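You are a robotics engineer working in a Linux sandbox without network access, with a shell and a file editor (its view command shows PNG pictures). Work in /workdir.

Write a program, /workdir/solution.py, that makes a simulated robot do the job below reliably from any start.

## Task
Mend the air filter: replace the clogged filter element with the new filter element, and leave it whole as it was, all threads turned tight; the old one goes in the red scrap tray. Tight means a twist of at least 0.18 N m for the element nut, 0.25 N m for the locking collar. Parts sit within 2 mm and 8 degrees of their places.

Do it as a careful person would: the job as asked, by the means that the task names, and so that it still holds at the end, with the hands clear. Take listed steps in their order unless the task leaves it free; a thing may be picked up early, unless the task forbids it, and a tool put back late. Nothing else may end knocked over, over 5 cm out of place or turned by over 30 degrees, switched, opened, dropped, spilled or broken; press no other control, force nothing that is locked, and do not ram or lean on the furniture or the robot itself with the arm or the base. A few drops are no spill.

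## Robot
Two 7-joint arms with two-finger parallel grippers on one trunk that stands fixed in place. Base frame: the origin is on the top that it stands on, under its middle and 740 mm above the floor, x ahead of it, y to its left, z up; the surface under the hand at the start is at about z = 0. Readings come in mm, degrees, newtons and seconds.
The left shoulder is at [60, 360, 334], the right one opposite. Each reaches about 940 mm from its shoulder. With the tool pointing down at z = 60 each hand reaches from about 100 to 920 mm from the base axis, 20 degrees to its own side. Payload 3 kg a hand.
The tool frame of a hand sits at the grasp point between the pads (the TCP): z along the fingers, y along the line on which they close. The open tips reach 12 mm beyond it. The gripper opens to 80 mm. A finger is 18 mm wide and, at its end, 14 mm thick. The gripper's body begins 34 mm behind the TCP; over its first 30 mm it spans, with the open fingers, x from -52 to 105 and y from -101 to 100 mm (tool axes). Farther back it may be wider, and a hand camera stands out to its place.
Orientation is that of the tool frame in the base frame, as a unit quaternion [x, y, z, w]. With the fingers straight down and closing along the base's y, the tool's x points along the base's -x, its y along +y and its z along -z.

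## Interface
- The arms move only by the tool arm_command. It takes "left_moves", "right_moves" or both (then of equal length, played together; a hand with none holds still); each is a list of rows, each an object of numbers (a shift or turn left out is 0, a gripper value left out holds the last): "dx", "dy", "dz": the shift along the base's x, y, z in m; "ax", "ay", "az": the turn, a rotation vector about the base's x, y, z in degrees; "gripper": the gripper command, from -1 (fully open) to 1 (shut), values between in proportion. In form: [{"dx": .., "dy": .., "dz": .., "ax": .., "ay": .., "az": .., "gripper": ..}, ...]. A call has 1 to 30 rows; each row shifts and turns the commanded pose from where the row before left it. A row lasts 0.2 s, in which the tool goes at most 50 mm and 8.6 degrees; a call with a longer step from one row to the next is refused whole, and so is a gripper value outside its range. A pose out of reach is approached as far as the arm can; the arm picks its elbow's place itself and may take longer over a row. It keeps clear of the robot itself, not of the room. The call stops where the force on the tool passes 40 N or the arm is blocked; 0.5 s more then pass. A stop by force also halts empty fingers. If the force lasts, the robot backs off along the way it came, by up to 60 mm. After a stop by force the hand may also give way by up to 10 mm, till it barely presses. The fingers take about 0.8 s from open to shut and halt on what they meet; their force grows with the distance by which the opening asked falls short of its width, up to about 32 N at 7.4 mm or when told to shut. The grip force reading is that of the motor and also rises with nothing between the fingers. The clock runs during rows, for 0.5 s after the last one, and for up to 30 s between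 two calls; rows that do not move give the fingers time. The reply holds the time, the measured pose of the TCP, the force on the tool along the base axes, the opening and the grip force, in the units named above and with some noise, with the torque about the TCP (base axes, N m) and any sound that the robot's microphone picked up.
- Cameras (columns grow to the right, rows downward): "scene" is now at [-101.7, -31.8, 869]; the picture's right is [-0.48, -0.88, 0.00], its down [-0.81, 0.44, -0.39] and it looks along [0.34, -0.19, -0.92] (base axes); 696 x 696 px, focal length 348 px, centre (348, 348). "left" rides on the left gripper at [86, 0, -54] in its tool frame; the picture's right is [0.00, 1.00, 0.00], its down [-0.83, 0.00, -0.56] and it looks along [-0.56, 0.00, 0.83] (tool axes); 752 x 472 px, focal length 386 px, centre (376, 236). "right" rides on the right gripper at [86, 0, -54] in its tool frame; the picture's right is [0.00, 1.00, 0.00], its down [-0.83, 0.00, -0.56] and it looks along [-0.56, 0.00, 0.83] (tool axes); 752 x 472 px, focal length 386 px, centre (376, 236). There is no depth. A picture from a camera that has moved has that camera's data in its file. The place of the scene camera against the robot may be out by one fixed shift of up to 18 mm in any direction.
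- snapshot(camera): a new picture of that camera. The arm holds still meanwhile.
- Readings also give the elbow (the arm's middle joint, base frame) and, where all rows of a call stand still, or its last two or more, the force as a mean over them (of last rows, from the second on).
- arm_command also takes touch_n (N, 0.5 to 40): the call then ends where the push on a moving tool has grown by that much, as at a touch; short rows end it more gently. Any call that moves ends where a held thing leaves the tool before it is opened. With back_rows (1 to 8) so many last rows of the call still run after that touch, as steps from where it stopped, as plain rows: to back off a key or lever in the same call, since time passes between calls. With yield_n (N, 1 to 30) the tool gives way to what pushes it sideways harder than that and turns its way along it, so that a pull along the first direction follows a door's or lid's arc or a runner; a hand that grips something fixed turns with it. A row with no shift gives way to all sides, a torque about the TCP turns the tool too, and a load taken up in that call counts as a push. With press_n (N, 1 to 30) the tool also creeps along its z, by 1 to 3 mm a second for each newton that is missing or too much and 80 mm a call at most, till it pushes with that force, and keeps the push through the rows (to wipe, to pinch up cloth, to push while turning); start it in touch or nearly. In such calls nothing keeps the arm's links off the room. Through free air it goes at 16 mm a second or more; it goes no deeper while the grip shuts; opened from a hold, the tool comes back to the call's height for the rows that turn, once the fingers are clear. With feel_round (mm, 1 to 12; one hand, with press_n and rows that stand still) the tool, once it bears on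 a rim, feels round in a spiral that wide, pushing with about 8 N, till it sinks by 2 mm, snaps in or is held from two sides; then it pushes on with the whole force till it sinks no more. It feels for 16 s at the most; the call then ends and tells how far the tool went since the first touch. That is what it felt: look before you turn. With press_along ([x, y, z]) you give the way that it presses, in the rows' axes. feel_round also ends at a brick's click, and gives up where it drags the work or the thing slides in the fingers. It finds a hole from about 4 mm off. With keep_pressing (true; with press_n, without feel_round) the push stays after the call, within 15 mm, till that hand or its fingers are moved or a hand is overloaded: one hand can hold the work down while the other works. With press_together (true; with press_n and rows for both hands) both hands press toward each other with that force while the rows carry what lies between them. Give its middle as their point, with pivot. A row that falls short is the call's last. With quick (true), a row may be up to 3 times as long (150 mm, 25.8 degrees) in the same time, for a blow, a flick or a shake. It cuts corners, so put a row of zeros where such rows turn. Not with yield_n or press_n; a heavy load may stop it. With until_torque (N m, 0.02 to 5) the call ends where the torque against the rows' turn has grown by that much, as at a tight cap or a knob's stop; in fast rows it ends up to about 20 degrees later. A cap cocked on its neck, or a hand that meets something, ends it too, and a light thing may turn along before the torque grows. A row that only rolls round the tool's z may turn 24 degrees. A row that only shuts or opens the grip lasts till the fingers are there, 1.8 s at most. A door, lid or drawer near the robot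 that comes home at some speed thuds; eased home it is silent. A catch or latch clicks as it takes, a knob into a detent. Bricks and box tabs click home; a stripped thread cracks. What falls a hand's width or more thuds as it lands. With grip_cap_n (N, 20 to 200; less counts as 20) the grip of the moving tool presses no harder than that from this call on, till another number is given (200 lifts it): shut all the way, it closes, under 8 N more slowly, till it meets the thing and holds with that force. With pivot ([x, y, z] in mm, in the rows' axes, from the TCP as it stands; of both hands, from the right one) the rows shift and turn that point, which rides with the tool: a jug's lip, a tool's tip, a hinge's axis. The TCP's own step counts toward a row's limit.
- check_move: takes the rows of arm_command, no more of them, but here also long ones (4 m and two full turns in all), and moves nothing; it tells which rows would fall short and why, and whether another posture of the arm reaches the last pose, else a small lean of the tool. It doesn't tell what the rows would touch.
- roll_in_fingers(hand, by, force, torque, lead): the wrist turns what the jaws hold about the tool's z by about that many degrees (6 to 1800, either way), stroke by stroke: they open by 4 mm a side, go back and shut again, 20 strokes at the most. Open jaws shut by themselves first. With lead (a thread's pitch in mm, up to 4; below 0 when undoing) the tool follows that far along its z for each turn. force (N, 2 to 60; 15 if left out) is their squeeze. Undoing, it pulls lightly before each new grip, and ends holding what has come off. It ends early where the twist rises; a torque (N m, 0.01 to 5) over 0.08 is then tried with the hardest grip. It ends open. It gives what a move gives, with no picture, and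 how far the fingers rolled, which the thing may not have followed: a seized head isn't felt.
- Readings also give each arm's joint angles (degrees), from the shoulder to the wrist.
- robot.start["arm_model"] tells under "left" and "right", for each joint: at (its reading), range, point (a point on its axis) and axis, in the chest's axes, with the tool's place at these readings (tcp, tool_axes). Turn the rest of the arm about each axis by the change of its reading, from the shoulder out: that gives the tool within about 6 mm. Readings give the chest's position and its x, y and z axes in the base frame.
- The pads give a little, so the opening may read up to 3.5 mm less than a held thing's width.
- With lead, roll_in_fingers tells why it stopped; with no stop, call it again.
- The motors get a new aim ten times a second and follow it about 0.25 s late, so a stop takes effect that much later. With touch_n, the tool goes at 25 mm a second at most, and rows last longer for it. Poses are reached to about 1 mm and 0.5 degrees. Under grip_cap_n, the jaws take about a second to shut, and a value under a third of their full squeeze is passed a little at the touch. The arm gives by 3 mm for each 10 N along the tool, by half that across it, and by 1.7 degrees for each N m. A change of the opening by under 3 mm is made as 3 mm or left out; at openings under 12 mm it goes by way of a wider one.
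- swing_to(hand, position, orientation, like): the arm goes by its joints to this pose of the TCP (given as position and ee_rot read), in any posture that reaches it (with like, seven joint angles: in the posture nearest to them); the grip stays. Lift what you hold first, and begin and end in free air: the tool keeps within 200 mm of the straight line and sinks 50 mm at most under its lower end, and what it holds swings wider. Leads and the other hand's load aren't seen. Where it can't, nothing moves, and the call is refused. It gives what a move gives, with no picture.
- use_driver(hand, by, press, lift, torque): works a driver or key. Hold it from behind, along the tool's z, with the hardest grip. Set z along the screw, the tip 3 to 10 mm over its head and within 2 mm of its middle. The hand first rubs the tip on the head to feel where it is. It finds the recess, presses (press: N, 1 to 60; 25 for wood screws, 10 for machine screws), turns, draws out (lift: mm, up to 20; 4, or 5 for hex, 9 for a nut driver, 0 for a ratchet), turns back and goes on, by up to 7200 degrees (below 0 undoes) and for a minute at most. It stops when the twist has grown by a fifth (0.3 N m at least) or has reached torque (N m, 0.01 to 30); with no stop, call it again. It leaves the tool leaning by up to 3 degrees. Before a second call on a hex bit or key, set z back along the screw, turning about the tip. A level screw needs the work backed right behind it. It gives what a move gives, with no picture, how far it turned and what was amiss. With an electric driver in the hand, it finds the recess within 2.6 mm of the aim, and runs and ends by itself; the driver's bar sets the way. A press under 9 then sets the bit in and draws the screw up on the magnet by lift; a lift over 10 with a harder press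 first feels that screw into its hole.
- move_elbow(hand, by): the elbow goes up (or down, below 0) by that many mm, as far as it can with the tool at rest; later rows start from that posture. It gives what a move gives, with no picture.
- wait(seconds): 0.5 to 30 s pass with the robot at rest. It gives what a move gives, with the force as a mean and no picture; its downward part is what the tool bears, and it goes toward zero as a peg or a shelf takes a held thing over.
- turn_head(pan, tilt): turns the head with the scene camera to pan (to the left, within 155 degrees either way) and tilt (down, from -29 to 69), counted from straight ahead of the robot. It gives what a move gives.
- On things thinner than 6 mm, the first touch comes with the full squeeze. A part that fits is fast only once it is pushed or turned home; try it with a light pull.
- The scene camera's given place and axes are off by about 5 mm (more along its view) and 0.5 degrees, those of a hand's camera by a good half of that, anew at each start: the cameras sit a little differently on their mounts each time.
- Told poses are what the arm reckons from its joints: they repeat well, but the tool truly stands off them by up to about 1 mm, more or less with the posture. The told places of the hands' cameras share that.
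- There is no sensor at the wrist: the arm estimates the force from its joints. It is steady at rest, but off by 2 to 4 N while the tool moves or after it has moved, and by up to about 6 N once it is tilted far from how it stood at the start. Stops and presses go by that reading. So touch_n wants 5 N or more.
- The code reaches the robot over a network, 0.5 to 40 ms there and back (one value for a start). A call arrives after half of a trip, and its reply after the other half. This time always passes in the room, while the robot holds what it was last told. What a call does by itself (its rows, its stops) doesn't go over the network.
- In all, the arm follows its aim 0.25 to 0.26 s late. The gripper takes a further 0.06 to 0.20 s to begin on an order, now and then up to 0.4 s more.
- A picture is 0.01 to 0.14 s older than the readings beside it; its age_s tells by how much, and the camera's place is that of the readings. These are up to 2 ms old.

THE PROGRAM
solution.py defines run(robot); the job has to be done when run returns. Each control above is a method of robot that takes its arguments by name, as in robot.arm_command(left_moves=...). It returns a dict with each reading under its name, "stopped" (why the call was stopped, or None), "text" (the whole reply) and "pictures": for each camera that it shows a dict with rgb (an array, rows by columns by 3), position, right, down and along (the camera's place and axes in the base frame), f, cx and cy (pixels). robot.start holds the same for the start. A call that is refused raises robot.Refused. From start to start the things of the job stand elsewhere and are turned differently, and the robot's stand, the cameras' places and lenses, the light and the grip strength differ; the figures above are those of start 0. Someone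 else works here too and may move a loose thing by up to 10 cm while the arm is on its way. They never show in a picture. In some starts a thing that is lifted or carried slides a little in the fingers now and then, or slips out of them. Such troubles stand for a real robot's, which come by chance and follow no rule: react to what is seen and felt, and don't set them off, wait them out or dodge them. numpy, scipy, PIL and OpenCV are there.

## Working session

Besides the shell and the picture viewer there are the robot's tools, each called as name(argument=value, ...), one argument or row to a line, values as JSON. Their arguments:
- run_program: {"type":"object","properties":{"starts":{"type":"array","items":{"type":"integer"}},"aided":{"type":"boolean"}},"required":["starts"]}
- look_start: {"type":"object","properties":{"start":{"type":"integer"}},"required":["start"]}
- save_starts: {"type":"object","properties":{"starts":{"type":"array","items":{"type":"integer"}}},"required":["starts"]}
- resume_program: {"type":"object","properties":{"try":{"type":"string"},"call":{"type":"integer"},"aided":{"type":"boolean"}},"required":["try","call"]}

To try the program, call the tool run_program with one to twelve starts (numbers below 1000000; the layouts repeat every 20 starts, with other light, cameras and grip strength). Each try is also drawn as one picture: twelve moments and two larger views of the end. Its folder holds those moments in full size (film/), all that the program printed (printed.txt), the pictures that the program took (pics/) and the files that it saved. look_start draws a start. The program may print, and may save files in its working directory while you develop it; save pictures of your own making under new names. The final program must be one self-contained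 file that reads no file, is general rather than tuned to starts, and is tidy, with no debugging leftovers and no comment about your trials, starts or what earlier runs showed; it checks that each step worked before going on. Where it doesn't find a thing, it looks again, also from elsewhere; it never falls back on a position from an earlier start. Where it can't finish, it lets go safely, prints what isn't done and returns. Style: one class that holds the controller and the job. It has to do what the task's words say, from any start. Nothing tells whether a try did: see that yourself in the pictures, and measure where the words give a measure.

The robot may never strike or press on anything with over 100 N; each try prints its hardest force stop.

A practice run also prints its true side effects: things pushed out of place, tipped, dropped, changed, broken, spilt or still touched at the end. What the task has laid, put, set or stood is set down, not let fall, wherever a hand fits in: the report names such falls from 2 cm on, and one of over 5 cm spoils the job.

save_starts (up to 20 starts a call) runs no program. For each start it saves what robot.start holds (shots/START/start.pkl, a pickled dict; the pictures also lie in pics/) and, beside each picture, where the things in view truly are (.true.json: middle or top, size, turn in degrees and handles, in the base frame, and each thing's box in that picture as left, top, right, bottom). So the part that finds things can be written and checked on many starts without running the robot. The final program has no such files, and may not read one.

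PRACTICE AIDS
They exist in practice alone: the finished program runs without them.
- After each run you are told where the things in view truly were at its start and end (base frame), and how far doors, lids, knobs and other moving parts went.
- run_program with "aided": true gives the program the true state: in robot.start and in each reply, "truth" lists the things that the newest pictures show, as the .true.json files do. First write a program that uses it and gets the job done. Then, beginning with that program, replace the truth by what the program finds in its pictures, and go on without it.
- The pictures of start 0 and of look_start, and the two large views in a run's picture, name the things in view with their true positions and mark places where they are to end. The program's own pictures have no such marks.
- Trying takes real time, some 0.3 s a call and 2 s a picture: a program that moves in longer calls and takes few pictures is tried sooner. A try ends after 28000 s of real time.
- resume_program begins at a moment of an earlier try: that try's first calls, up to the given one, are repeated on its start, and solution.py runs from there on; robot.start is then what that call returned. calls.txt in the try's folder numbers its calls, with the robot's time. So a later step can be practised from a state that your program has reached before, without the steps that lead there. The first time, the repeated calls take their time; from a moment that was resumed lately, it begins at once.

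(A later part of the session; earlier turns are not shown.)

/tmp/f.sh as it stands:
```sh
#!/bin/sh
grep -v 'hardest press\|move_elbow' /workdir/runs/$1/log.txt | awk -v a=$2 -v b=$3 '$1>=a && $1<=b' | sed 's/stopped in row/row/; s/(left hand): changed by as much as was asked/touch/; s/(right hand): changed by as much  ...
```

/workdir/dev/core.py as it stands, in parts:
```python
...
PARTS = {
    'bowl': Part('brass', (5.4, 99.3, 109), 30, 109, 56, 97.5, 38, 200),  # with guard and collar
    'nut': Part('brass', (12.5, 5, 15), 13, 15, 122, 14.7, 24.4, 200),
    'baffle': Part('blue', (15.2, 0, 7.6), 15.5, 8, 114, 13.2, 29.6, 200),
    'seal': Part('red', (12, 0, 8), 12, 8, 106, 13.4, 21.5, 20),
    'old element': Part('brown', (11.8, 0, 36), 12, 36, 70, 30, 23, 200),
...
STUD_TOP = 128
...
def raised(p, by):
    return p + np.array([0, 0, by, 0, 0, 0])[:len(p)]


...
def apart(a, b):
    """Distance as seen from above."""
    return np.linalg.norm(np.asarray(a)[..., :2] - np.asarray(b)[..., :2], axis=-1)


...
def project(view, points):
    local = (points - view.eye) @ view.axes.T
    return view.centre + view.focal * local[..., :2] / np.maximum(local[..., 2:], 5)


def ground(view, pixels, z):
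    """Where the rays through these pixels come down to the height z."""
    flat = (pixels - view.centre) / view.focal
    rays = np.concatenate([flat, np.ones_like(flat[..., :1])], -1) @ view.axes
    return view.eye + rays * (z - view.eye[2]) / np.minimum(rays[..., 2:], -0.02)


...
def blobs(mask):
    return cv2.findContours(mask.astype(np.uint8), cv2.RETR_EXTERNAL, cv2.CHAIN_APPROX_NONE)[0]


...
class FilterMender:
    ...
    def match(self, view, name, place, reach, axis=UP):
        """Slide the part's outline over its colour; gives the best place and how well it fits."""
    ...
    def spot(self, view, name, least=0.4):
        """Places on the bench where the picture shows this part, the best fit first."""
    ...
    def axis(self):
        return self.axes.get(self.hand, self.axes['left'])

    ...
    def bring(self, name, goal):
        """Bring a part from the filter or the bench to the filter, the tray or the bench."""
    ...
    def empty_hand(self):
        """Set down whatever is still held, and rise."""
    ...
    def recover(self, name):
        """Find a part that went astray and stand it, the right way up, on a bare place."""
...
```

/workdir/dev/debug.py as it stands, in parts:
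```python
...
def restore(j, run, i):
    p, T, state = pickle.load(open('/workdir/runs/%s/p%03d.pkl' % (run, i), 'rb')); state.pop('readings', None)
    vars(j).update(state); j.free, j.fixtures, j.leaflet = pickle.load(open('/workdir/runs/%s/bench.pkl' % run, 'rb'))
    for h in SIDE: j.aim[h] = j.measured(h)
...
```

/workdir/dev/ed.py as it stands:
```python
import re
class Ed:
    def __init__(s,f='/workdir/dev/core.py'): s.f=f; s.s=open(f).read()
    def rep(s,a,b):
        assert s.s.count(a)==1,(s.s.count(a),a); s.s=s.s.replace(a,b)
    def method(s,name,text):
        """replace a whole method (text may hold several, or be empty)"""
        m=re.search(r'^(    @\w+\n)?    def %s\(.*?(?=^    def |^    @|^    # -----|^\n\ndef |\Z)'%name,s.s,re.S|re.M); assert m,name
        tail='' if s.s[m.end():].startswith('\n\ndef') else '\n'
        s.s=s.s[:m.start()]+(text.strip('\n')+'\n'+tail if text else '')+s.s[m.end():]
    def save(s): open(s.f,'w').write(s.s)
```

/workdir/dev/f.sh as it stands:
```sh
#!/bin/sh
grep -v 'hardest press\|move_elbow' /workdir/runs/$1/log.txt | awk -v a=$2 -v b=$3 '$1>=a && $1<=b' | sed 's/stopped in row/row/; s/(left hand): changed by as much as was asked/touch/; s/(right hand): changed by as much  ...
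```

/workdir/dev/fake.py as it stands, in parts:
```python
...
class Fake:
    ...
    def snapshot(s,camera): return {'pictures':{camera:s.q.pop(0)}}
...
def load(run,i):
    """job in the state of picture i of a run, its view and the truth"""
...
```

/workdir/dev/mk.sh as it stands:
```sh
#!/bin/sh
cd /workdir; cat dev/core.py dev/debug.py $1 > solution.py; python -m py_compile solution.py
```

View /workdir/runs/062_start1147/film.png

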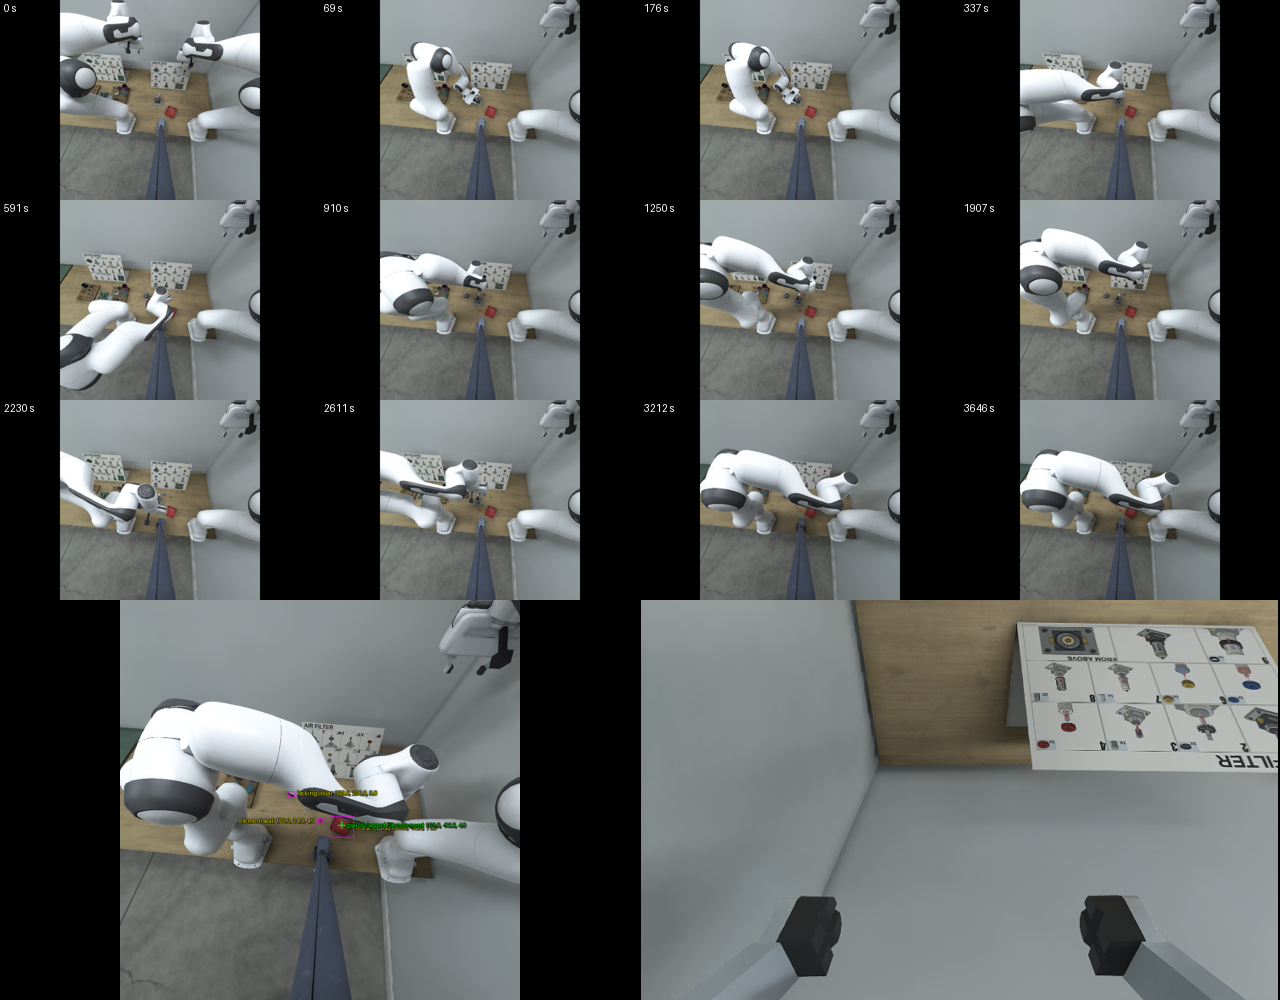

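```bash
cd /workdir; ls runs/062_start1147/pics | wc -l; ls runs/062_start1147/pics | head -70 | tr '\n' ' '; grep -n 'wait' runs/062_start1147/calls.txt | head -5; grep -h "END" runs/050_start126/log.txt runs/050_start128/log.txt | grep -o "'nut': ([^)]*)"; grep -h snug runs/050_start126/log.txt runs/050_start128/log.txt | cut -c1-150
```

```text
1918
000_left.json 000_left.png 000_right.json 000_right.png 000_scene.json 000_scene.png 005_left.json 005_left.png 007_left.json 007_left.png 010_left.json 010_left.png 013_left.json 013_left.png 017_left.json 017_left.png 020_left.json 020_left.png 024_left.json 024_left.png 027_left.json 027_left.png 031_left.json 031_left.png 1000_left.json 1000_left.png 1003_left.json 1003_left.png 1006_left.json 1006_left.png 1009_left.json 1009_left.png 1012_left.json 1012_left.png 1015_left.json 1015_left.png 1018_left.json 1018_left.png 1021_left.json 1021_left.png 1024_left.json 1024_left.png 1027_left.json 1027_left.png 1030_left.json 1030_left.png 1034_left.json 1034_left.png 1038_left.json 1038_left.png 1041_left.json 1041_left.png 1044_left.json 1044_left.png 1047_left.json 1047_left.png 1050_left.json 1050_left.png 1053_left.json 1053_left.png 1056_left.json 1056_left.png 1070_left.json 1070_left.png 1074_left.json 1074_left.png 1086_left.json 1086_left.png 1089_left.json 1089_left.png 381:381 477.3 s wait
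499:499 618.1 s wait
692:692 819.7 s wait
873:873 1020.5 s wait
1082:1082 1220.3 s wait
'nut': ([230.0, 10.0, 129.0], 93.0, 0)
'nut': ([280.0, 60.0, 129.0], 84.0, 0)
 644  825.9    snug nut True yaw 100.0 -> 94.0 undone -44 idle -0.04 felt [0.24, 0.17, 0.06, 0.1, -0.07, 0.06, 0.31, 0.44, 0.43, 0.5] grip 39.2
 877 1089.7    snug collar True yaw -100.0 -> -104.0 undone -35 idle 0.51 felt [0.35, 0.99, 1.14] grip 38.4
 673  835.6    snug nut True yaw 89.0 -> 84.0 undone -50 idle 0.06 felt [0.25, 0.13, 0.47, 0.39, 0.42, 0.36, 0.35, 0.18, 0.13, 0.17, -0.01, 0.02, 0.12
1005 1197.5    snug collar True yaw -97.0 -> -101.0 undone -24 idle 0.18 felt [1.1, 0.61] grip 35.0
```

```bash
cd /workdir; python - <<'E'
import glob,cv2,numpy as np,json,re
fs=sorted(glob.glob('runs/062_start1147/pics/*_left.png'),key=lambda f:int(re.findall(r'(\d+)_left',f)[0]))
sel=[f for f in fs if 465<int(re.findall(r'(\d+)_left',f)[0])<545][:16]
ims=[]
for f in sel:
    im=cv2.resize(cv2.imread(f),(470,295)); n=re.findall(r'(\d+)_left',f)[0]
    j=json.load(open(f[:-4]+'.json'))
    cv2.putText(im,n+' '+str(np.round(j['position']).astype(int).tolist()),(5,18),0,0.55,(0,255,255),2); ims.append(im)
while len(ims)%4: ims.append(0*ims[0])
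cv2.imwrite('/tmp/m.png',np.vstack([np.hstack(ims[i:i+4]) for i in range(0,len(ims),4)]))
E
sed -n 480,505p runs/062_start1147/calls.txt | tr '\n' ';'
```

```text
480 598.4 s arm_command;481 599.4 s arm_command;482 600.3 s arm_command;483 600.3 s snapshot;484 600.6 s check_move;485 600.6 s check_move;486 601.9 s arm_command;487 604.9 s arm_command;488 605.7 s arm_command;489 606.4 s arm_command;490 607.2 s arm_command;491 607.9 s arm_command;492 608.7 s arm_command;493 611.2 s arm_command;494 612.4 s arm_command;495 615.5 s arm_command;496 615.6 s check_move;497 615.6 s check_move;498 616.6 s arm_command;499 618.1 s wait;500 619.9 s arm_command;501 622.0 s arm_command;502 622.1 s check_move;503 622.8 s arm_command;504 622.9 s check_move;505 624.0 s arm_command;
```

View /tmp/m.png

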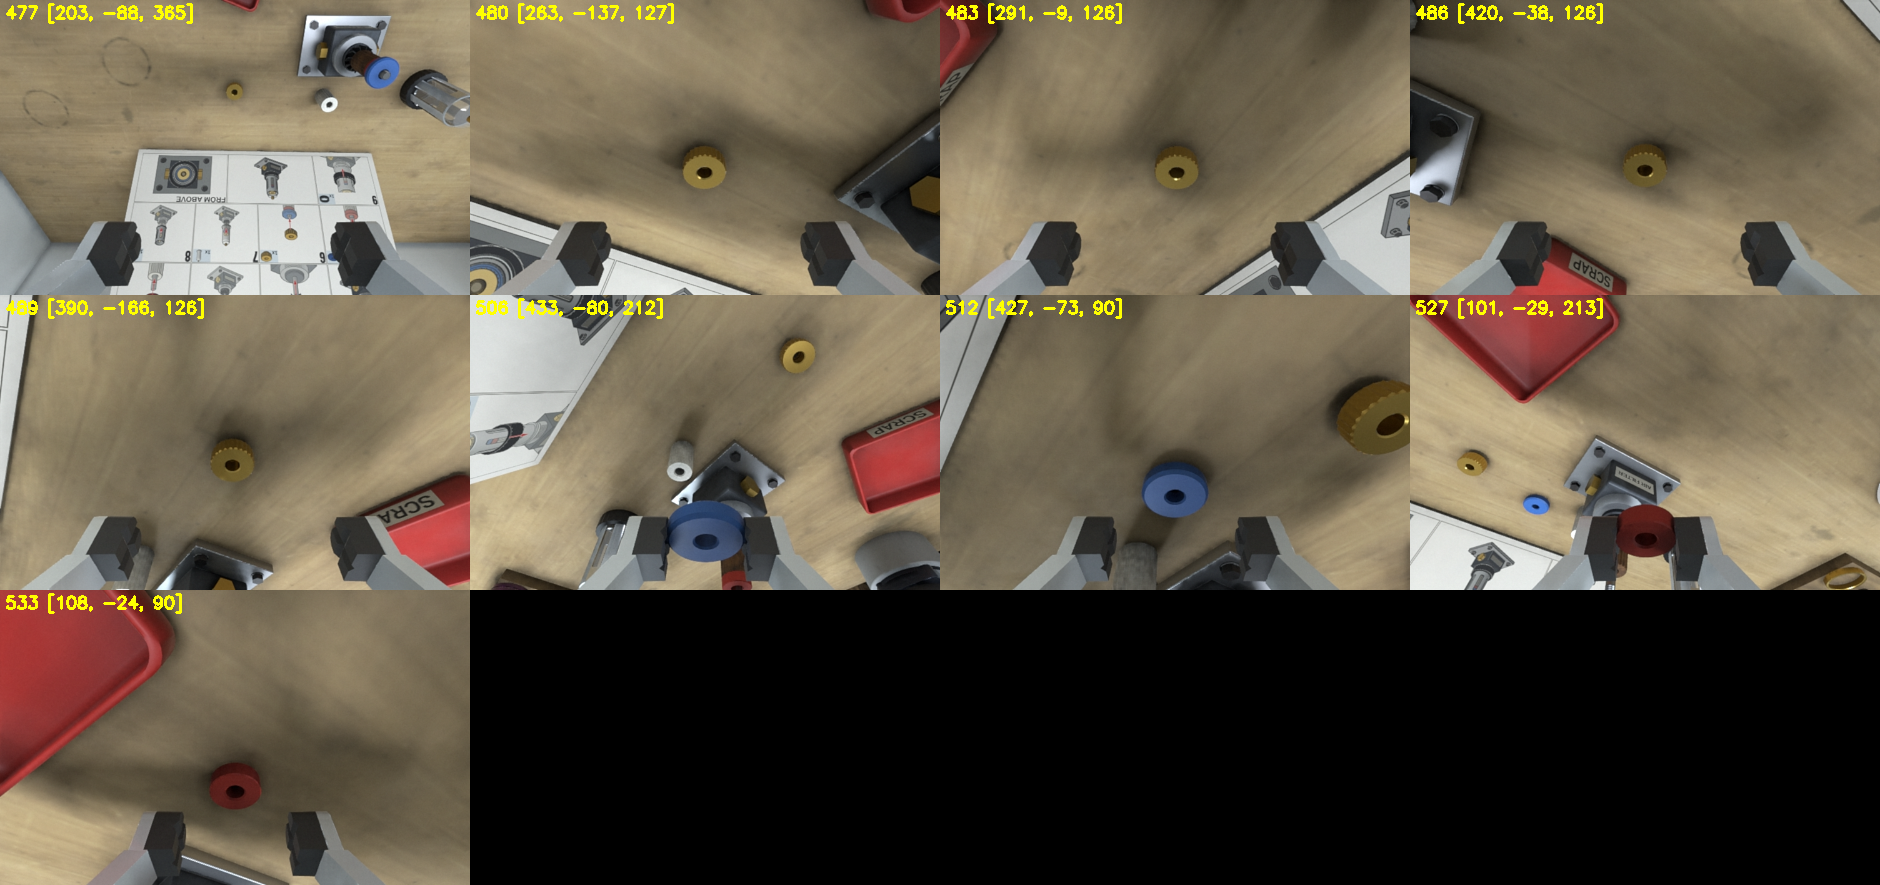

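```bash
cd /workdir; cat > dev/sheet.py <<'E'
import glob,cv2,numpy as np,json,re,sys
run,a,n=sys.argv[1],int(sys.argv[2]),int(sys.argv[3])
num=lambda f:int(re.findall(r'(\d+)_(?:left|right)',f)[-1])
fs=sorted(glob.glob('runs/%s/pics/*_left.png'%run)+glob.glob('runs/%s/pics/*_right.png'%run),key=num)
ims=[]
for f in [f for f in fs if num(f)>=a][:n]:
    im=cv2.resize(cv2.imread(f),(470,295)); j=json.load(open(f[:-4]+'.json'))
    cv2.putText(im,'%d %s'%(num(f),np.round(j['position']).astype(int).tolist()),(5,18),0,0.55,(0,255,255),2); ims.append(im)
while len(ims)%4: ims.append(0*ims[0])
cv2.imwrite('/tmp/m.png',np.vstack([np.hstack(ims[i:i+4]) for i in range(0,len(ims),4)]))
E
python dev/sheet.py 062_start1147 534 16
```

```text
(no output)
```

View /tmp/m.png

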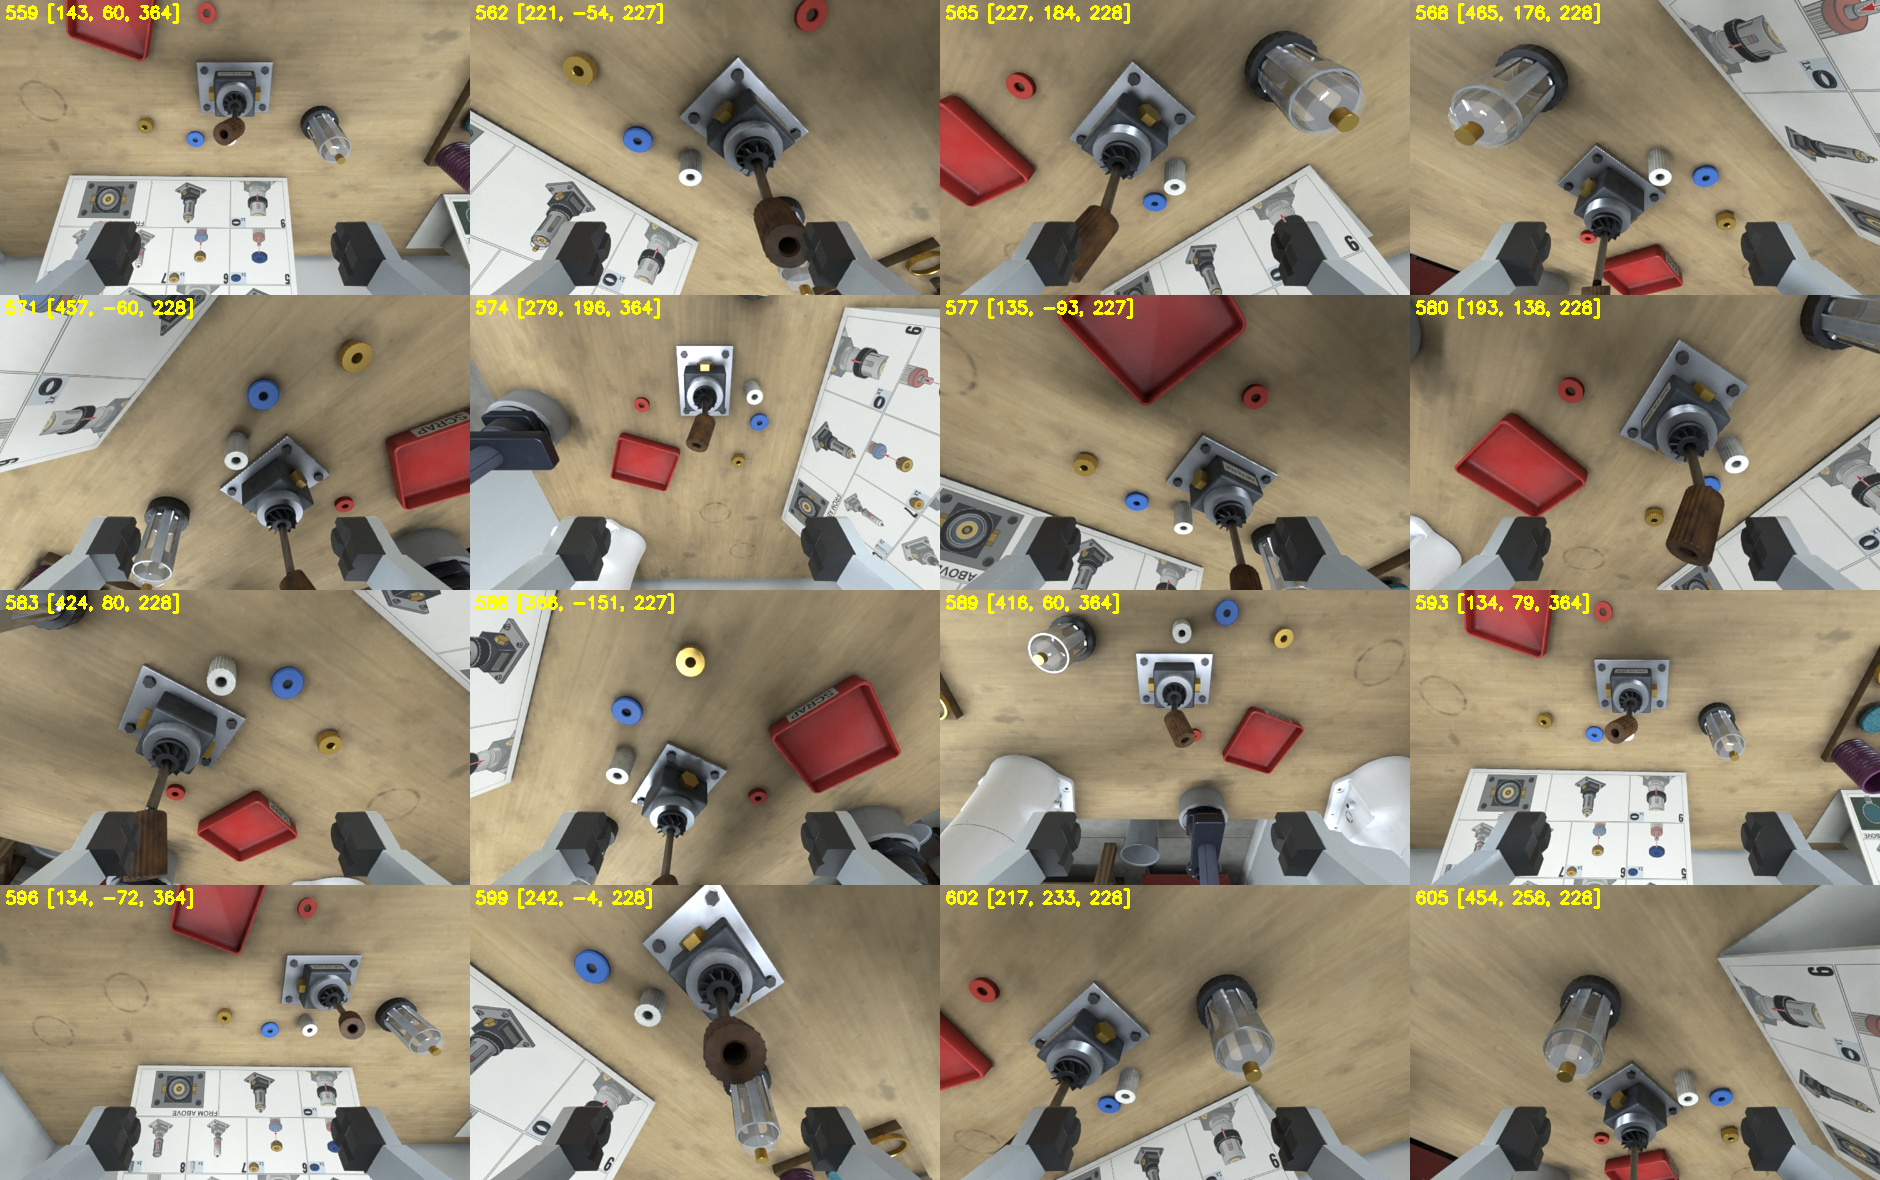

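```bash
cd /workdir
python - <<'E'
import sys; sys.path.insert(0,'dev')
from ed import Ed
e=Ed()
e.rep("A nut on its head shows its hexagon lower than one that stands upright.","A nut on its head has its knurled rim lower than one that stands upright.")
e.rep('''    def spot_toppled(self, view):
''','''    def spot_on_stud(self, view, name):
        """Middles of the part's mark, wherever the picture may show it on the stud or cocked on its tip."""
        part = PARTS[name]
        middle = np.mean(part.mark[1:])
        heights = np.arange(part.seat, STUD_TOP + 5, 6)
        place, quality = max((self.match(view, name, raised(self.axis, z), 4) for z in heights),
                             key=lambda entry: entry[1])
        if quality > 0.35:
            yield raised(place, middle)
        for blob in blobs(view.charts[part.colour] > 0.5):
            if cv2.contourArea(blob) > 25:
                pixel = (blob[:, 0].min(0) + blob[:, 0].max(0)) / 2
                ray = np.array([ground(view, pixel, z + middle) for z in heights])
                if apart(ray, self.axis).min() < 16:
                    yield ray[apart(ray, self.axis).argmin()]

    def spot_toppled(self, view):
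''')
e.rep('''            on_stud = max((self.match(view, name, raised(self.axis, z), 4)
                           for z in range(PARTS[name].seat, STUD_TOP + 5, 6)), key=lambda entry: entry[1])
            guesses = [(raised(place, np.mean(PARTS[name].mark[1:])), None)
                       for place, _ in [on_stud] * bool(on_stud[1] > 0.35) + self.spot(view, name, 0.15)]
''','''            guesses = [(middle, None) for middle in self.spot_on_stud(view, name)]
            guesses += [(raised(place, np.mean(PARTS[name].mark[1:])), None)
                        for place, _ in self.spot(view, name, 0.15)]
''')
e.rep('''            parked = axis[2] == 1 and (name == 'bowl' or apart(place, self.parked.get(name, self.axis)) < 18)
''','''            stands = axis[2] == 1 and place[2] < 12
            parked = stands and (name == 'bowl' or apart(place, self.parked.get(name, self.axis)) < 18)
''')
e.save()
E
sh dev/mk.sh
```

```text
(no output)
```

run_program(
  starts=[1147,1189,182,1126],
  aided=true,
)

```text
start 1147: the program ran to its end; ended at 1150 s after 878 calls; force stops 0; side effects: none; picture: runs/063_start1147/film.png
truly, at the start (base frame, mm): new filter element middle [352.0, 51.0, 18.0], turned -12.0 degrees; clear filter bowl middle [280.0, 60.0, 111.0], turned -90.0 degrees; slotted guard middle [280.0, 60.0, 100.0], turned -90.0 degrees; element nut middle [280.0, 60.0, 129.0], turned -90.0 degrees; locking collar middle [280.0, 60.0, 58.0], turned -90.0 degrees; scrap top [169.0, -92.0, 4.0], turned 70.0 degrees; filter leaflet middle [554.0, -50.0, 133.0], turned -91.0 degrees; ribbed grip middle [398.0, 445.0, 54.0], turned -90.0 degrees
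truly, at the end (base frame, mm): swirl ring middle [280.0, 60.0, 65.0], turned -91.0 degrees; new filter element middle [281.0, 60.0, 88.0], turned 28.0 degrees; baffle disc middle [280.0, 60.0, 118.0], turned 31.0 degrees; clear filter bowl middle [280.0, 60.0, 110.0], turned -90.0 degrees; slotted guard middle [280.0, 61.0, 100.0], turned -89.0 degrees; element nut middle [280.0, 60.0, 129.0], turned 162.0 degrees; locking collar middle [280.0, 60.0, 58.0], turned -90.0 degrees; clogged filter element middle [168.0, -95.0, 22.0], turned -51.0 degrees; scrap top [169.0, -92.0, 4.0], turned 70.0 degrees; red scrap tray middle [169.0, -92.0, 11.0], turned 70.0 degrees; filter leaflet middle [554.0, -50.0, 133.0], turned -91.0 degrees
The filter is mended.

start 1189: the program ran to its end; ended at 986 s after 734 calls; force stops 0; side effects: none; picture: runs/063_start1189/film.png
truly, at the start (base frame, mm): new filter element middle [403.0, -134.0, 18.0], turned -13.0 degrees; clear filter bowl middle [280.0, 10.0, 111.0], turned -90.0 degrees; slotted guard middle [280.0, 10.0, 100.0], turned -90.0 degrees; element nut middle [280.0, 10.0, 129.0], turned -90.0 degrees; locking collar middle [280.0, 10.0, 58.0], turned -90.0 degrees; scrap top [275.0, -220.0, 4.0], turned -90.0 degrees; filter leaflet middle [562.0, 86.0, 133.0], turned -95.0 degrees
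truly, at the end (base frame, mm): swirl ring middle [280.0, 10.0, 65.0], turned -91.0 degrees; new filter element middle [280.0, 10.0, 88.0], turned -61.0 degrees; baffle disc middle [280.0, 10.0, 118.0], turned 116.0 degrees; clear filter bowl middle [280.0, 11.0, 110.0], turned -90.0 degrees; slotted guard middle [280.0, 10.0, 100.0], turned -86.0 degrees; element nut middle [280.0, 10.0, 129.0], turned 72.0 degrees; locking collar middle [280.0, 10.0, 58.0], turned -104.0 degrees; clogged filter element middle [275.0, -213.0, 22.0], turned -60.0 degrees; scrap top [275.0, -220.0, 4.0], turned -90.0 degrees; filter leaflet middle [562.0, 86.0, 133.0], turned -95.0 degrees; red scrap tray middle [275.0, -220.0, 11.0], turned -90.0 degrees
The filter is mended.

start 182: the program ran to its end; ended at 1147 s after 1023 calls; force stops 0; side effects: none; picture: runs/063_start182/film.png
truly, at the start (base frame, mm): new filter element middle [9.0, -104.0, 18.0], turned 151.0 degrees; clear filter bowl middle [180.0, 60.0, 111.0], turned -90.0 degrees; slotted guard middle [180.0, 60.0, 100.0], turned -90.0 degrees; element nut middle [180.0, 60.0, 129.0], turned -90.0 degrees; locking collar middle [180.0, 60.0, 58.0], turned -90.0 degrees; scrap top [167.0, -113.0, 4.0], turned 69.0 degrees; filter leaflet middle [391.0, 114.0, 133.0], turned -85.0 degrees
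truly, at the end (base frame, mm): swirl ring middle [180.0, 60.0, 65.0], turned -91.0 degrees; new filter element middle [180.0, 60.0, 88.0], turned -138.0 degrees; baffle disc middle [180.0, 61.0, 118.0], turned -139.0 degrees; clear filter bowl middle [180.0, 60.0, 110.0], turned -89.0 degrees; slotted guard middle [180.0, 60.0, 100.0], turned -95.0 degrees; element nut middle [180.0, 60.0, 129.0], turned 103.0 degrees; locking collar middle [180.0, 60.0, 58.0], turned -119.0 degrees; clogged filter element middle [169.0, -112.0, 22.0], turned -84.0 degrees; scrap top [167.0, -113.0, 4.0], turned 69.0 degrees; filter leaflet middle [391.0, 114.0, 133.0], turned -85.0 degrees; red scrap tray middle [167.0, -113.0, 11.0], turned 69.0 degrees
The filter is mended.

start 1126: the program ran to its end; ended at 1088 s after 855 calls; force stops 1, the hardest at 40 N; side effects: none; picture: runs/063_start1126/film.png
truly, at the start (base frame, mm): new filter element middle [279.0, -126.0, 18.0], turned -151.0 degrees; clear filter bowl middle [230.0, 10.0, 111.0], turned -90.0 degrees; slotted guard middle [230.0, 10.0, 100.0], turned -90.0 degrees; element nut middle [230.0, 10.0, 129.0], turned -90.0 degrees; locking collar middle [230.0, 10.0, 58.0], turned -90.0 degrees; scrap top [132.0, -18.0, 4.0], turned -175.0 degrees; filter leaflet middle [533.0, 13.0, 133.0], turned -82.0 degrees
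truly, at the end (base frame, mm): swirl ring middle [230.0, 10.0, 65.0], turned -91.0 degrees; new filter element middle [230.0, 10.0, 88.0], turned 162.0 degrees; baffle disc middle [230.0, 10.0, 118.0], turned -155.0 degrees; clear filter bowl middle [230.0, 10.0, 110.0], turned -90.0 degrees; slotted guard middle [230.0, 10.0, 100.0], turned -90.0 degrees; element nut middle [230.0, 10.0, 129.0], turned -88.0 degrees; locking collar middle [230.0, 10.0, 58.0], turned -68.0 degrees; clogged filter element middle [131.0, -18.0, 22.0], turned -14.0 degrees; scrap top [132.0, -18.0, 4.0], turned -175.0 degrees; red scrap tray middle [132.0, -18.0, 11.0], turned -175.0 degrees; filter leaflet middle [533.0, 13.0, 133.0], turned -82.0 degrees
The filter is mended.
```

```bash
cd /workdir; grep -h 'snug\|passed its limit' runs/063_start1126/log.txt | cut -c1-200; grep -n 'wait' runs/062_start1189/calls.txt; grep 'look p0' runs/063_start1147/log.txt | sed -n 8,14p | cut -c1-120; grep -n 'bring' runs/063_start1147/log.txt | cut -c1-80; grep -n 'bring\|turn_collar' runs/063_start1189/log.txt | cut -c1-80
cat > /tmp/x.py <<'E'
def experiment(j):
    s = j.robot
    restore(j, '063_start1147', 15)
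    j.fitted = []; j.held = 'old element'; j.level = 0.0; j.missed = []
    j.places = {k: np.array(v, float) for k, v in {'bowl': (339, 200, 0), 'nut': (341, -87, 0), 'baffle': (366, -5, 0), 'seal': (179, 24, 0), 'new element': (352, 51, 0), 'old element': (280, 60, 0)}.items()}
    j.parked = {k: j.places[k].copy() for k in ('bowl', 'nut', 'baffle', 'seal')}
    j.empty_hand(); j.recover('old element'); j.bring('old element', 'tray')
E
sh dev/mk.sh /tmp/x.py
```

```text
 405  511.5        {'touch_n': 6} p [131.7 -17.7  34.5] F [-1.9, 0.8, 1.2] Tz 0.12 w 22.8 stopped in row 13 (left hand): passed its limit at 40 N (the readings are from after the stop)
 616  797.9    snug nut True yaw -81.0 -> -88.0 undone -62 idle -0.11 felt [0.21, 0.31, 0.2, 0.16, -0.01, 0.03, 0.31, 0.37, 0.43, 0.31, 0.5, 0.35, 0.37, 0.27, 0.41, 0.27, 0.29, 0.18] grip 32.7
 852 1080.8    snug collar True yaw -63.0 -> -68.0 undone -25 idle 0.05 felt [0.51, 0.64, 0.87] grip 32.9
201:201 239.5 s wait
 416  519.8    look p015 [ 298.3  -82.2  158.4 -137.6    0.     0. ] nut [1.1 0.9]; baffle [-0.8  2.6]
 422  526.7    look p016 [ 292.4  -89.1   36.3 -137.9   -0.1    0.1] nut [1.8 0.8]; seal [0.2 0.6]
 438  542.7    look p017 [165.  -79.2 175.  -76.6   0.    0. ] tray [ 0.  -0.5]; nut [-0.  1.]; seal [0.3 1.4]
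 444  549.6    look p018 [168.5 -95.2  67.8 -76.7  -0.1   0.1] tray [ 1.2 -2.3]; seal [1.5 1.7]; old element [0.3 0.6]
 450  555.3    look p019 [ 459.7   50.9  215.  -181.3    0.   -14. ] tray [1.1 1.5]; bowl [-2.6  4.4]; nut [1.  0.4]; ba
 453  557.2    look p020 [ 352.7   53.4   64.  -181.3    0.   -14. ] nut [ 1.6 -0.9]; seal [-0.8 -1.6]; new element [-0.
 475  580.6    look p022 [ 326.4 -128.2  165.  -227.7    0.     0. ] tray [0.5 0.5]; nut [1.2 0.9]; baffle [-4.4  5.7]; 
4:  24   19.6 >> bring bowl bench left
25: 319  341.5 >> bring nut bench left
40: 381  480.5 >> bring baffle bench left
48: 402  504.2 >> bring seal bench left
56: 422  526.7 >> bring old element tray left
64: 444  549.6 >> bring new element filter left
72: 469  576.6 >> bring seal filter left
81: 497  608.0 >> bring baffle filter left
92: 524  642.6 >> bring nut filter left
120: 644  862.7 >> bring bowl filter left
4:  24   17.1 >> bring bowl bench left
5:  24   17.1 >> turn_collar left
18: 225  271.9 >> bring nut bench left
33: 292  409.5 >> bring baffle bench left
41: 313  433.6 >> bring seal bench left
49: 331  452.0 >> bring old element tray left
57: 352  474.8 >> bring new element filter left
65: 376  501.1 >> bring seal filter left
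74: 400  529.1 >> bring baffle filter left
82: 422  548.4 >> bring nut filter left
105: 535  740.9 >> bring bowl filter left
113: 558  764.6 >> turn_collar left
```

resume_program(
  try="062_start1147",
  call=498,
  aided=true,
)

```text
start 1147: the program ran to its end; ended at 757 s after 142 calls; force stops 0; side effects: none; picture: runs/064_start1147/film.png
truly, at the start (base frame, mm): new filter element middle [352.0, 51.0, 18.0], turned -12.0 degrees; clear filter bowl middle [280.0, 60.0, 111.0], turned -90.0 degrees; slotted guard middle [280.0, 60.0, 100.0], turned -90.0 degrees; element nut middle [280.0, 60.0, 129.0], turned -90.0 degrees; locking collar middle [280.0, 60.0, 58.0], turned -90.0 degrees; scrap top [169.0, -92.0, 4.0], turned 70.0 degrees; filter leaflet middle [554.0, -50.0, 133.0], turned -91.0 degrees; ribbed grip middle [398.0, 445.0, 54.0], turned -90.0 degrees
truly, at the end (base frame, mm): swirl ring middle [280.0, 60.0, 66.0], turned -90.0 degrees; new filter element middle [352.0, 51.0, 18.0], turned -12.0 degrees; element seal middle [179.0, 24.0, 4.0], turned 103.0 degrees; baffle disc middle [372.0, -8.0, 4.0], turned -146.0 degrees; clear filter bowl middle [340.0, 200.0, 55.0], turned -96.0 degrees; slotted guard middle [339.0, 200.0, 44.0], turned -96.0 degrees; element nut middle [342.0, -88.0, 8.0], turned -164.0 degrees; locking collar middle [339.0, 200.0, 9.0], turned -64.0 degrees; clogged filter element middle [276.0, -56.0, 18.0], turned 91.0 degrees; scrap top [169.0, -92.0, 4.0], turned 70.0 degrees; ribbed grip middle [398.0, 445.0, 54.0], turned -90.0 degrees; fleece disc middle [322.0, 445.0, 30.0], turned -90.0 degrees; filter leaflet middle [554.0, -50.0, 133.0], turned -91.0 degrees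; backing pad middle [398.0, 529.0, 20.0], turned -90.0 degrees; exhaust ring middle [246.0, 441.0, 20.0], turned -90.0 degrees; nose cone middle [334.0, 541.0, 31.0], turned -90.0 degrees
axis = self.search(name)
                   ~~~~~~~~~~~^^^^^^
  File "solution.py", line 1372, in g
    try: r = f(self, *a, **k)
             ~^^^^^^^^^^^^^^^
  File "solution.py", line 970, in search
    raise RuntimeError('the %s was not found' % name)
RuntimeError: the old element was not found
```

```bash
cd /workdir; r=$(ls runs | tail -1); sh dev/f.sh $r 0 400 200
```

```text
 0 0.0 >> empty_hand left
 1 618.1 wait {'seconds': 1.0} p [239.6 12.6 175.2] F [0.2, 1.9, 0.6] Tz 0.04 w 0.0 
 4 622.0 >> search old element left
 10 626.0 look p000 [230. 60. 310. 0. 0. 0.] nut [-0.2 -1.6]; baffle [-0.8 -1.6]; seal [-1.3 -0.5]
 22 636.5 inspect old element [278.7 53.6 130. ] p004 (array([275.7, 55. , 138. ]), [-0.27, -0.32, 0.91]) true [276.0, 55.0, 138.0] 26
 27 642.8 >> take old element [ 272.5 51.1 148.9 -130. 0. 15. ] left
 30 646.6 held old element [ 2. 0. 10.9 24. ] tcp [272.9 51.3 168. ] w 24.0
 30 646.6 pick_up True level -10.0
 33 652.0 !! SLID old element [ 2.4 0. 10.6 1. ] tcp [239.5 -89.6 173.9] w 23.8
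 34 652.0 look p005 [239.3 -89.6 175. 42.4 0. -10. ] nut [-0.2 -0.7]; baffle [3.6 1.5]; seal [-1.1 1.2]
 37 657.1 {'touch_n': 6} p [276.3 -56.2 29.1] F [0.7, 0.5, 0.0] Tz -0.12 w 23.8 row 13 touch
 39 659.2 >> search old element left
 45 665.9 look p006 [226. -56. 310. 0. 0. 0.] nut [-0.4 -0.6]; baffle [-1.1 -1. ]; seal [-1.2 0.4]; new element [1.1 0.4]
 57 677.2 inspect old element [175.2 18.7 18. ] p010 None true [276.0, -56.0, 18.0] 0
 60 681.9 look p011 [276. -6. 310. -90. 0. 0.] tray [-2.4 1.4]; nut [-0.9 1.1]; baffle [-0.6 0.7]; seal [-1.9 1.8]; new element [-0. 0.6]
 63 684.8 look p012 [ 326. -56. 310. -180. 0. 0.] tray [-1.1 1.1]; nut [-0. 1.2]; baffle [0.5 1.5]; seal [-2.7 3.1]; new element [0.1 2.7]
 66 690.1 look p013 [217.4 -68.3 309.8 0.2 -0. -0.1] tray [ 8.6 -4.1]; bowl [1.3 2.9]; nut [-0.1 -0.6]; baffle [-0.7 -0.9]; seal [-1. 0.3]; new element [1.4 0.6]
 69 691.6 look p014 [220. 80. 310. 0. 0. 0.] tray [ 9.9 -5.2]; nut [-0.4 -0.9]; baffle [-0.9 -1. ]; seal [-1.1 -0.2]; new element [ 1.9 -0.9]
 81 702.5 inspect old element [277.2 -58.7 18. ] p018 None true [276.0, -56.0, 18.0] 0
 85 710.2 look p019 [370. -70. 310. 0. 0. 0.] nut [-1.3 -0.6]; baffle [-1. -0.7]; new element [-0.7 0.2]
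 88 712.4 look p020 [ 70. -70. 310. 0. 0. 0.] tray [-0.3 -0.4]; nut [ 0.5 -0.8]; baffle [ 5.2 -0.4]; seal [0.7 0.5]; new element [2.6 0.3]
 91 714.2 look p021 [ 220. -220. 310. 0. 0. 0.] tray [ 9.6 -3.6]; nut [-0.5 -0.2]; baffle [2.3 1.7]; seal [-0.6 1.8]; new element [0.9 1. ]
 94 716.5 look p022 [370. 80. 310. 0. 0. 0.] nut [-1.1 -1.1]; baffle [-0.7 -1.3]; new element [-0.2 -0.8]
 97 718.6 look p023 [ 70. 80. 310. 0. 0. 0.] tray [-1.6 -2.4]; nut [-0.3 -1.8]; baffle [ 4.4 -3.3]; seal [ 0. -1.2]
 100 721.4 look p024 [ 370. -220. 310. 0. 0. 0.] nut [-0.8 0.2]; baffle [-0. 1.4]; new element [-0.5 0.6]
 104 725.1 look p025 [220. 230. 310. 0. 0. 0.] nut [-0.3 -2.9]; baffle [ 2.5 -5.5]; seal [-1.3 -2.1]; new element [ 1.6 -3.1]
 107 726.6 look p026 [370. 230. 310. 0. 0. 0.] bowl [-2.3 -0.7]; baffle [-0.2 -4.7]; new element [-0.5 -3. ]
 111 731.4 look p027 [ 313.3 -45. 310. -150. 0. 0. ] tray [-2. 1.4]; seal [-2.4 2.7]
 114 733.0 look p028 [ 313.3 105. 310. -150. 0. 0. ] tray [-1.8 2.6]; nut [-0.4 1.6]; baffle [-0.2 0.2]; seal [-2.3 1.5]; new element [-0.4 0.8]
 117 735.5 look p029 [ 463.3 -45. 310. -150. 0. 0. ] tray [-2.2 1.3]; nut [-1.1 1.6]; baffle [-2.1 1.4]; seal [-6.6 2.9]; new element [-2.8 2.5]
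 120 737.8 look p030 [ 163.3 -45. 310. -150. 0. 0. ] tray [-0.6 1.2]; seal [-0.3 2.3]
 123 740.6 look p031 [ 313.3 -195. 310. -150. 0. 0. ] tray [-1.7 2.3]; seal [-2.8 4.6]
 126 743.7 look p032 [ 463.3 105. 310. -150. 0. 0. ] tray [166.4 -90.1]; bowl [-1.6 3.8]; nut [-1.2 1. ]; baffle [-3.2 -1. ]; new element [-3.1 0.5]
 129 745.9 look p033 [ 163.3 105. 310. -150. 0. 0. ] tray [-0.2 2.4]; nut [-0.9 2.5]; seal [-0.9 1.7]
 132 749.3 look p034 [ 463.3 -195. 310. -150. 0. 0. ] tray [-2.3 2.2]; nut [-1.4 3.1]; baffle [-2.3 4. ]; seal [-6. 5.9]; new element [-2.3 4.7]
 135 752.2 look p035 [ 163.3 -195. 310. -150. 0. 0. ] tray [-0.3 2.6]
 138 755.1 look p036 [ 313.3 255. 310. -150. 0. 0. ] tray [168.1 -88.8]; nut [-0.3 2.3]; baffle [-0.2 2.5]; seal [-0.9 1.9]; new element [-0.5 -0.1]
 141 756.7 look p037 [ 463.3 255. 310. -150. 0. 0. ] tray [166.1 -88.5]; nut [-1.1 1.5]; baffle [-3.3 -3. ]; seal [-6.1 -1.3]; old element [-5.1 -2.9]; new element [-2.8 -1.1]
 142 756.7 !! FAIL in search : the old element was not found
 142 756.7 Traceback (most recent call last):
 142 756.7 END cpu 5 {'new element': ([352.0, 51.0, 18.0], -12.0, 0), 'bowl': ([340.0, 200.0, 55.0], -96.0, 0), 'guard': ([339.0, 200.0, 44.0], -96.0, 0), 'nut': ([342.0, -88.0, 8.0], -164.0, 0), 'col
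```

```bash
cd /workdir; cat dev/fake.py; python - <<'E'
import sys; sys.path.insert(0,'dev')
import numpy as np, cv2
from fake import *
ims=[]
for i in (6,15,16,17):
    r=load('runs/064_start1147',i); j=r[0] if isinstance(r,tuple) else r
    v=j.snapshot(); im=cv2.imread('runs/064_start1147/p%03d.png'%i)
    import core
    p=core.project(v,np.array([276,-56,18.])).astype(int); sl=np.s_[max(p[1]-70,0):max(p[1]-70,0)+140,max(p[0]-70,0):max(p[0]-70,0)+140]
    g=lambda c:cv2.cvtColor((255*v.charts[c]).astype(np.uint8),cv2.COLOR_GRAY2BGR)[sl]
    ims.append(cv2.resize(np.vstack([im[sl],g('brown'),g('red')]),None,fx=2,fy=2,interpolation=cv2.INTER_NEAREST))
cv2.imwrite('/tmp/m.png',np.hstack(ims))
E
```

```text
import sys,pickle,numpy as np,cv2,glob
sys.path.insert(0,'/workdir/dev')
import core
from core import *
np.set_printoptions(precision=1, suppress=True, linewidth=220)
class Fake:
    Refused=ValueError
    def __init__(s): s.start=pickle.load(open('/workdir/shots/0/start.pkl','rb')); s.q=[]
    def snapshot(s,camera): return {'pictures':{camera:s.q.pop(0)}}
def job():
    j=FilterMender(Fake()); j.go=lambda *a,**k:None; j.reachable=lambda *a:True; j.grip=lambda *a,**k:80; j.use=lambda h:None
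    return j
def load(run,i):
    """job in the state of picture i of a run, its view and the truth"""
    p,T,state=pickle.load(open(f'{run}/p{i:03d}.pkl','rb')); p['rgb']=cv2.imread(f'{run}/p{i:03d}.png')[...,::-1]
    j=job(); vars(j).update(state)
    try: j.free,j.fixtures,j.leaflet=pickle.load(open(f'{run}/bench.pkl','rb'))
    except OSError: pass
    j.robot.q=[p]*9
    return j,T,p
```

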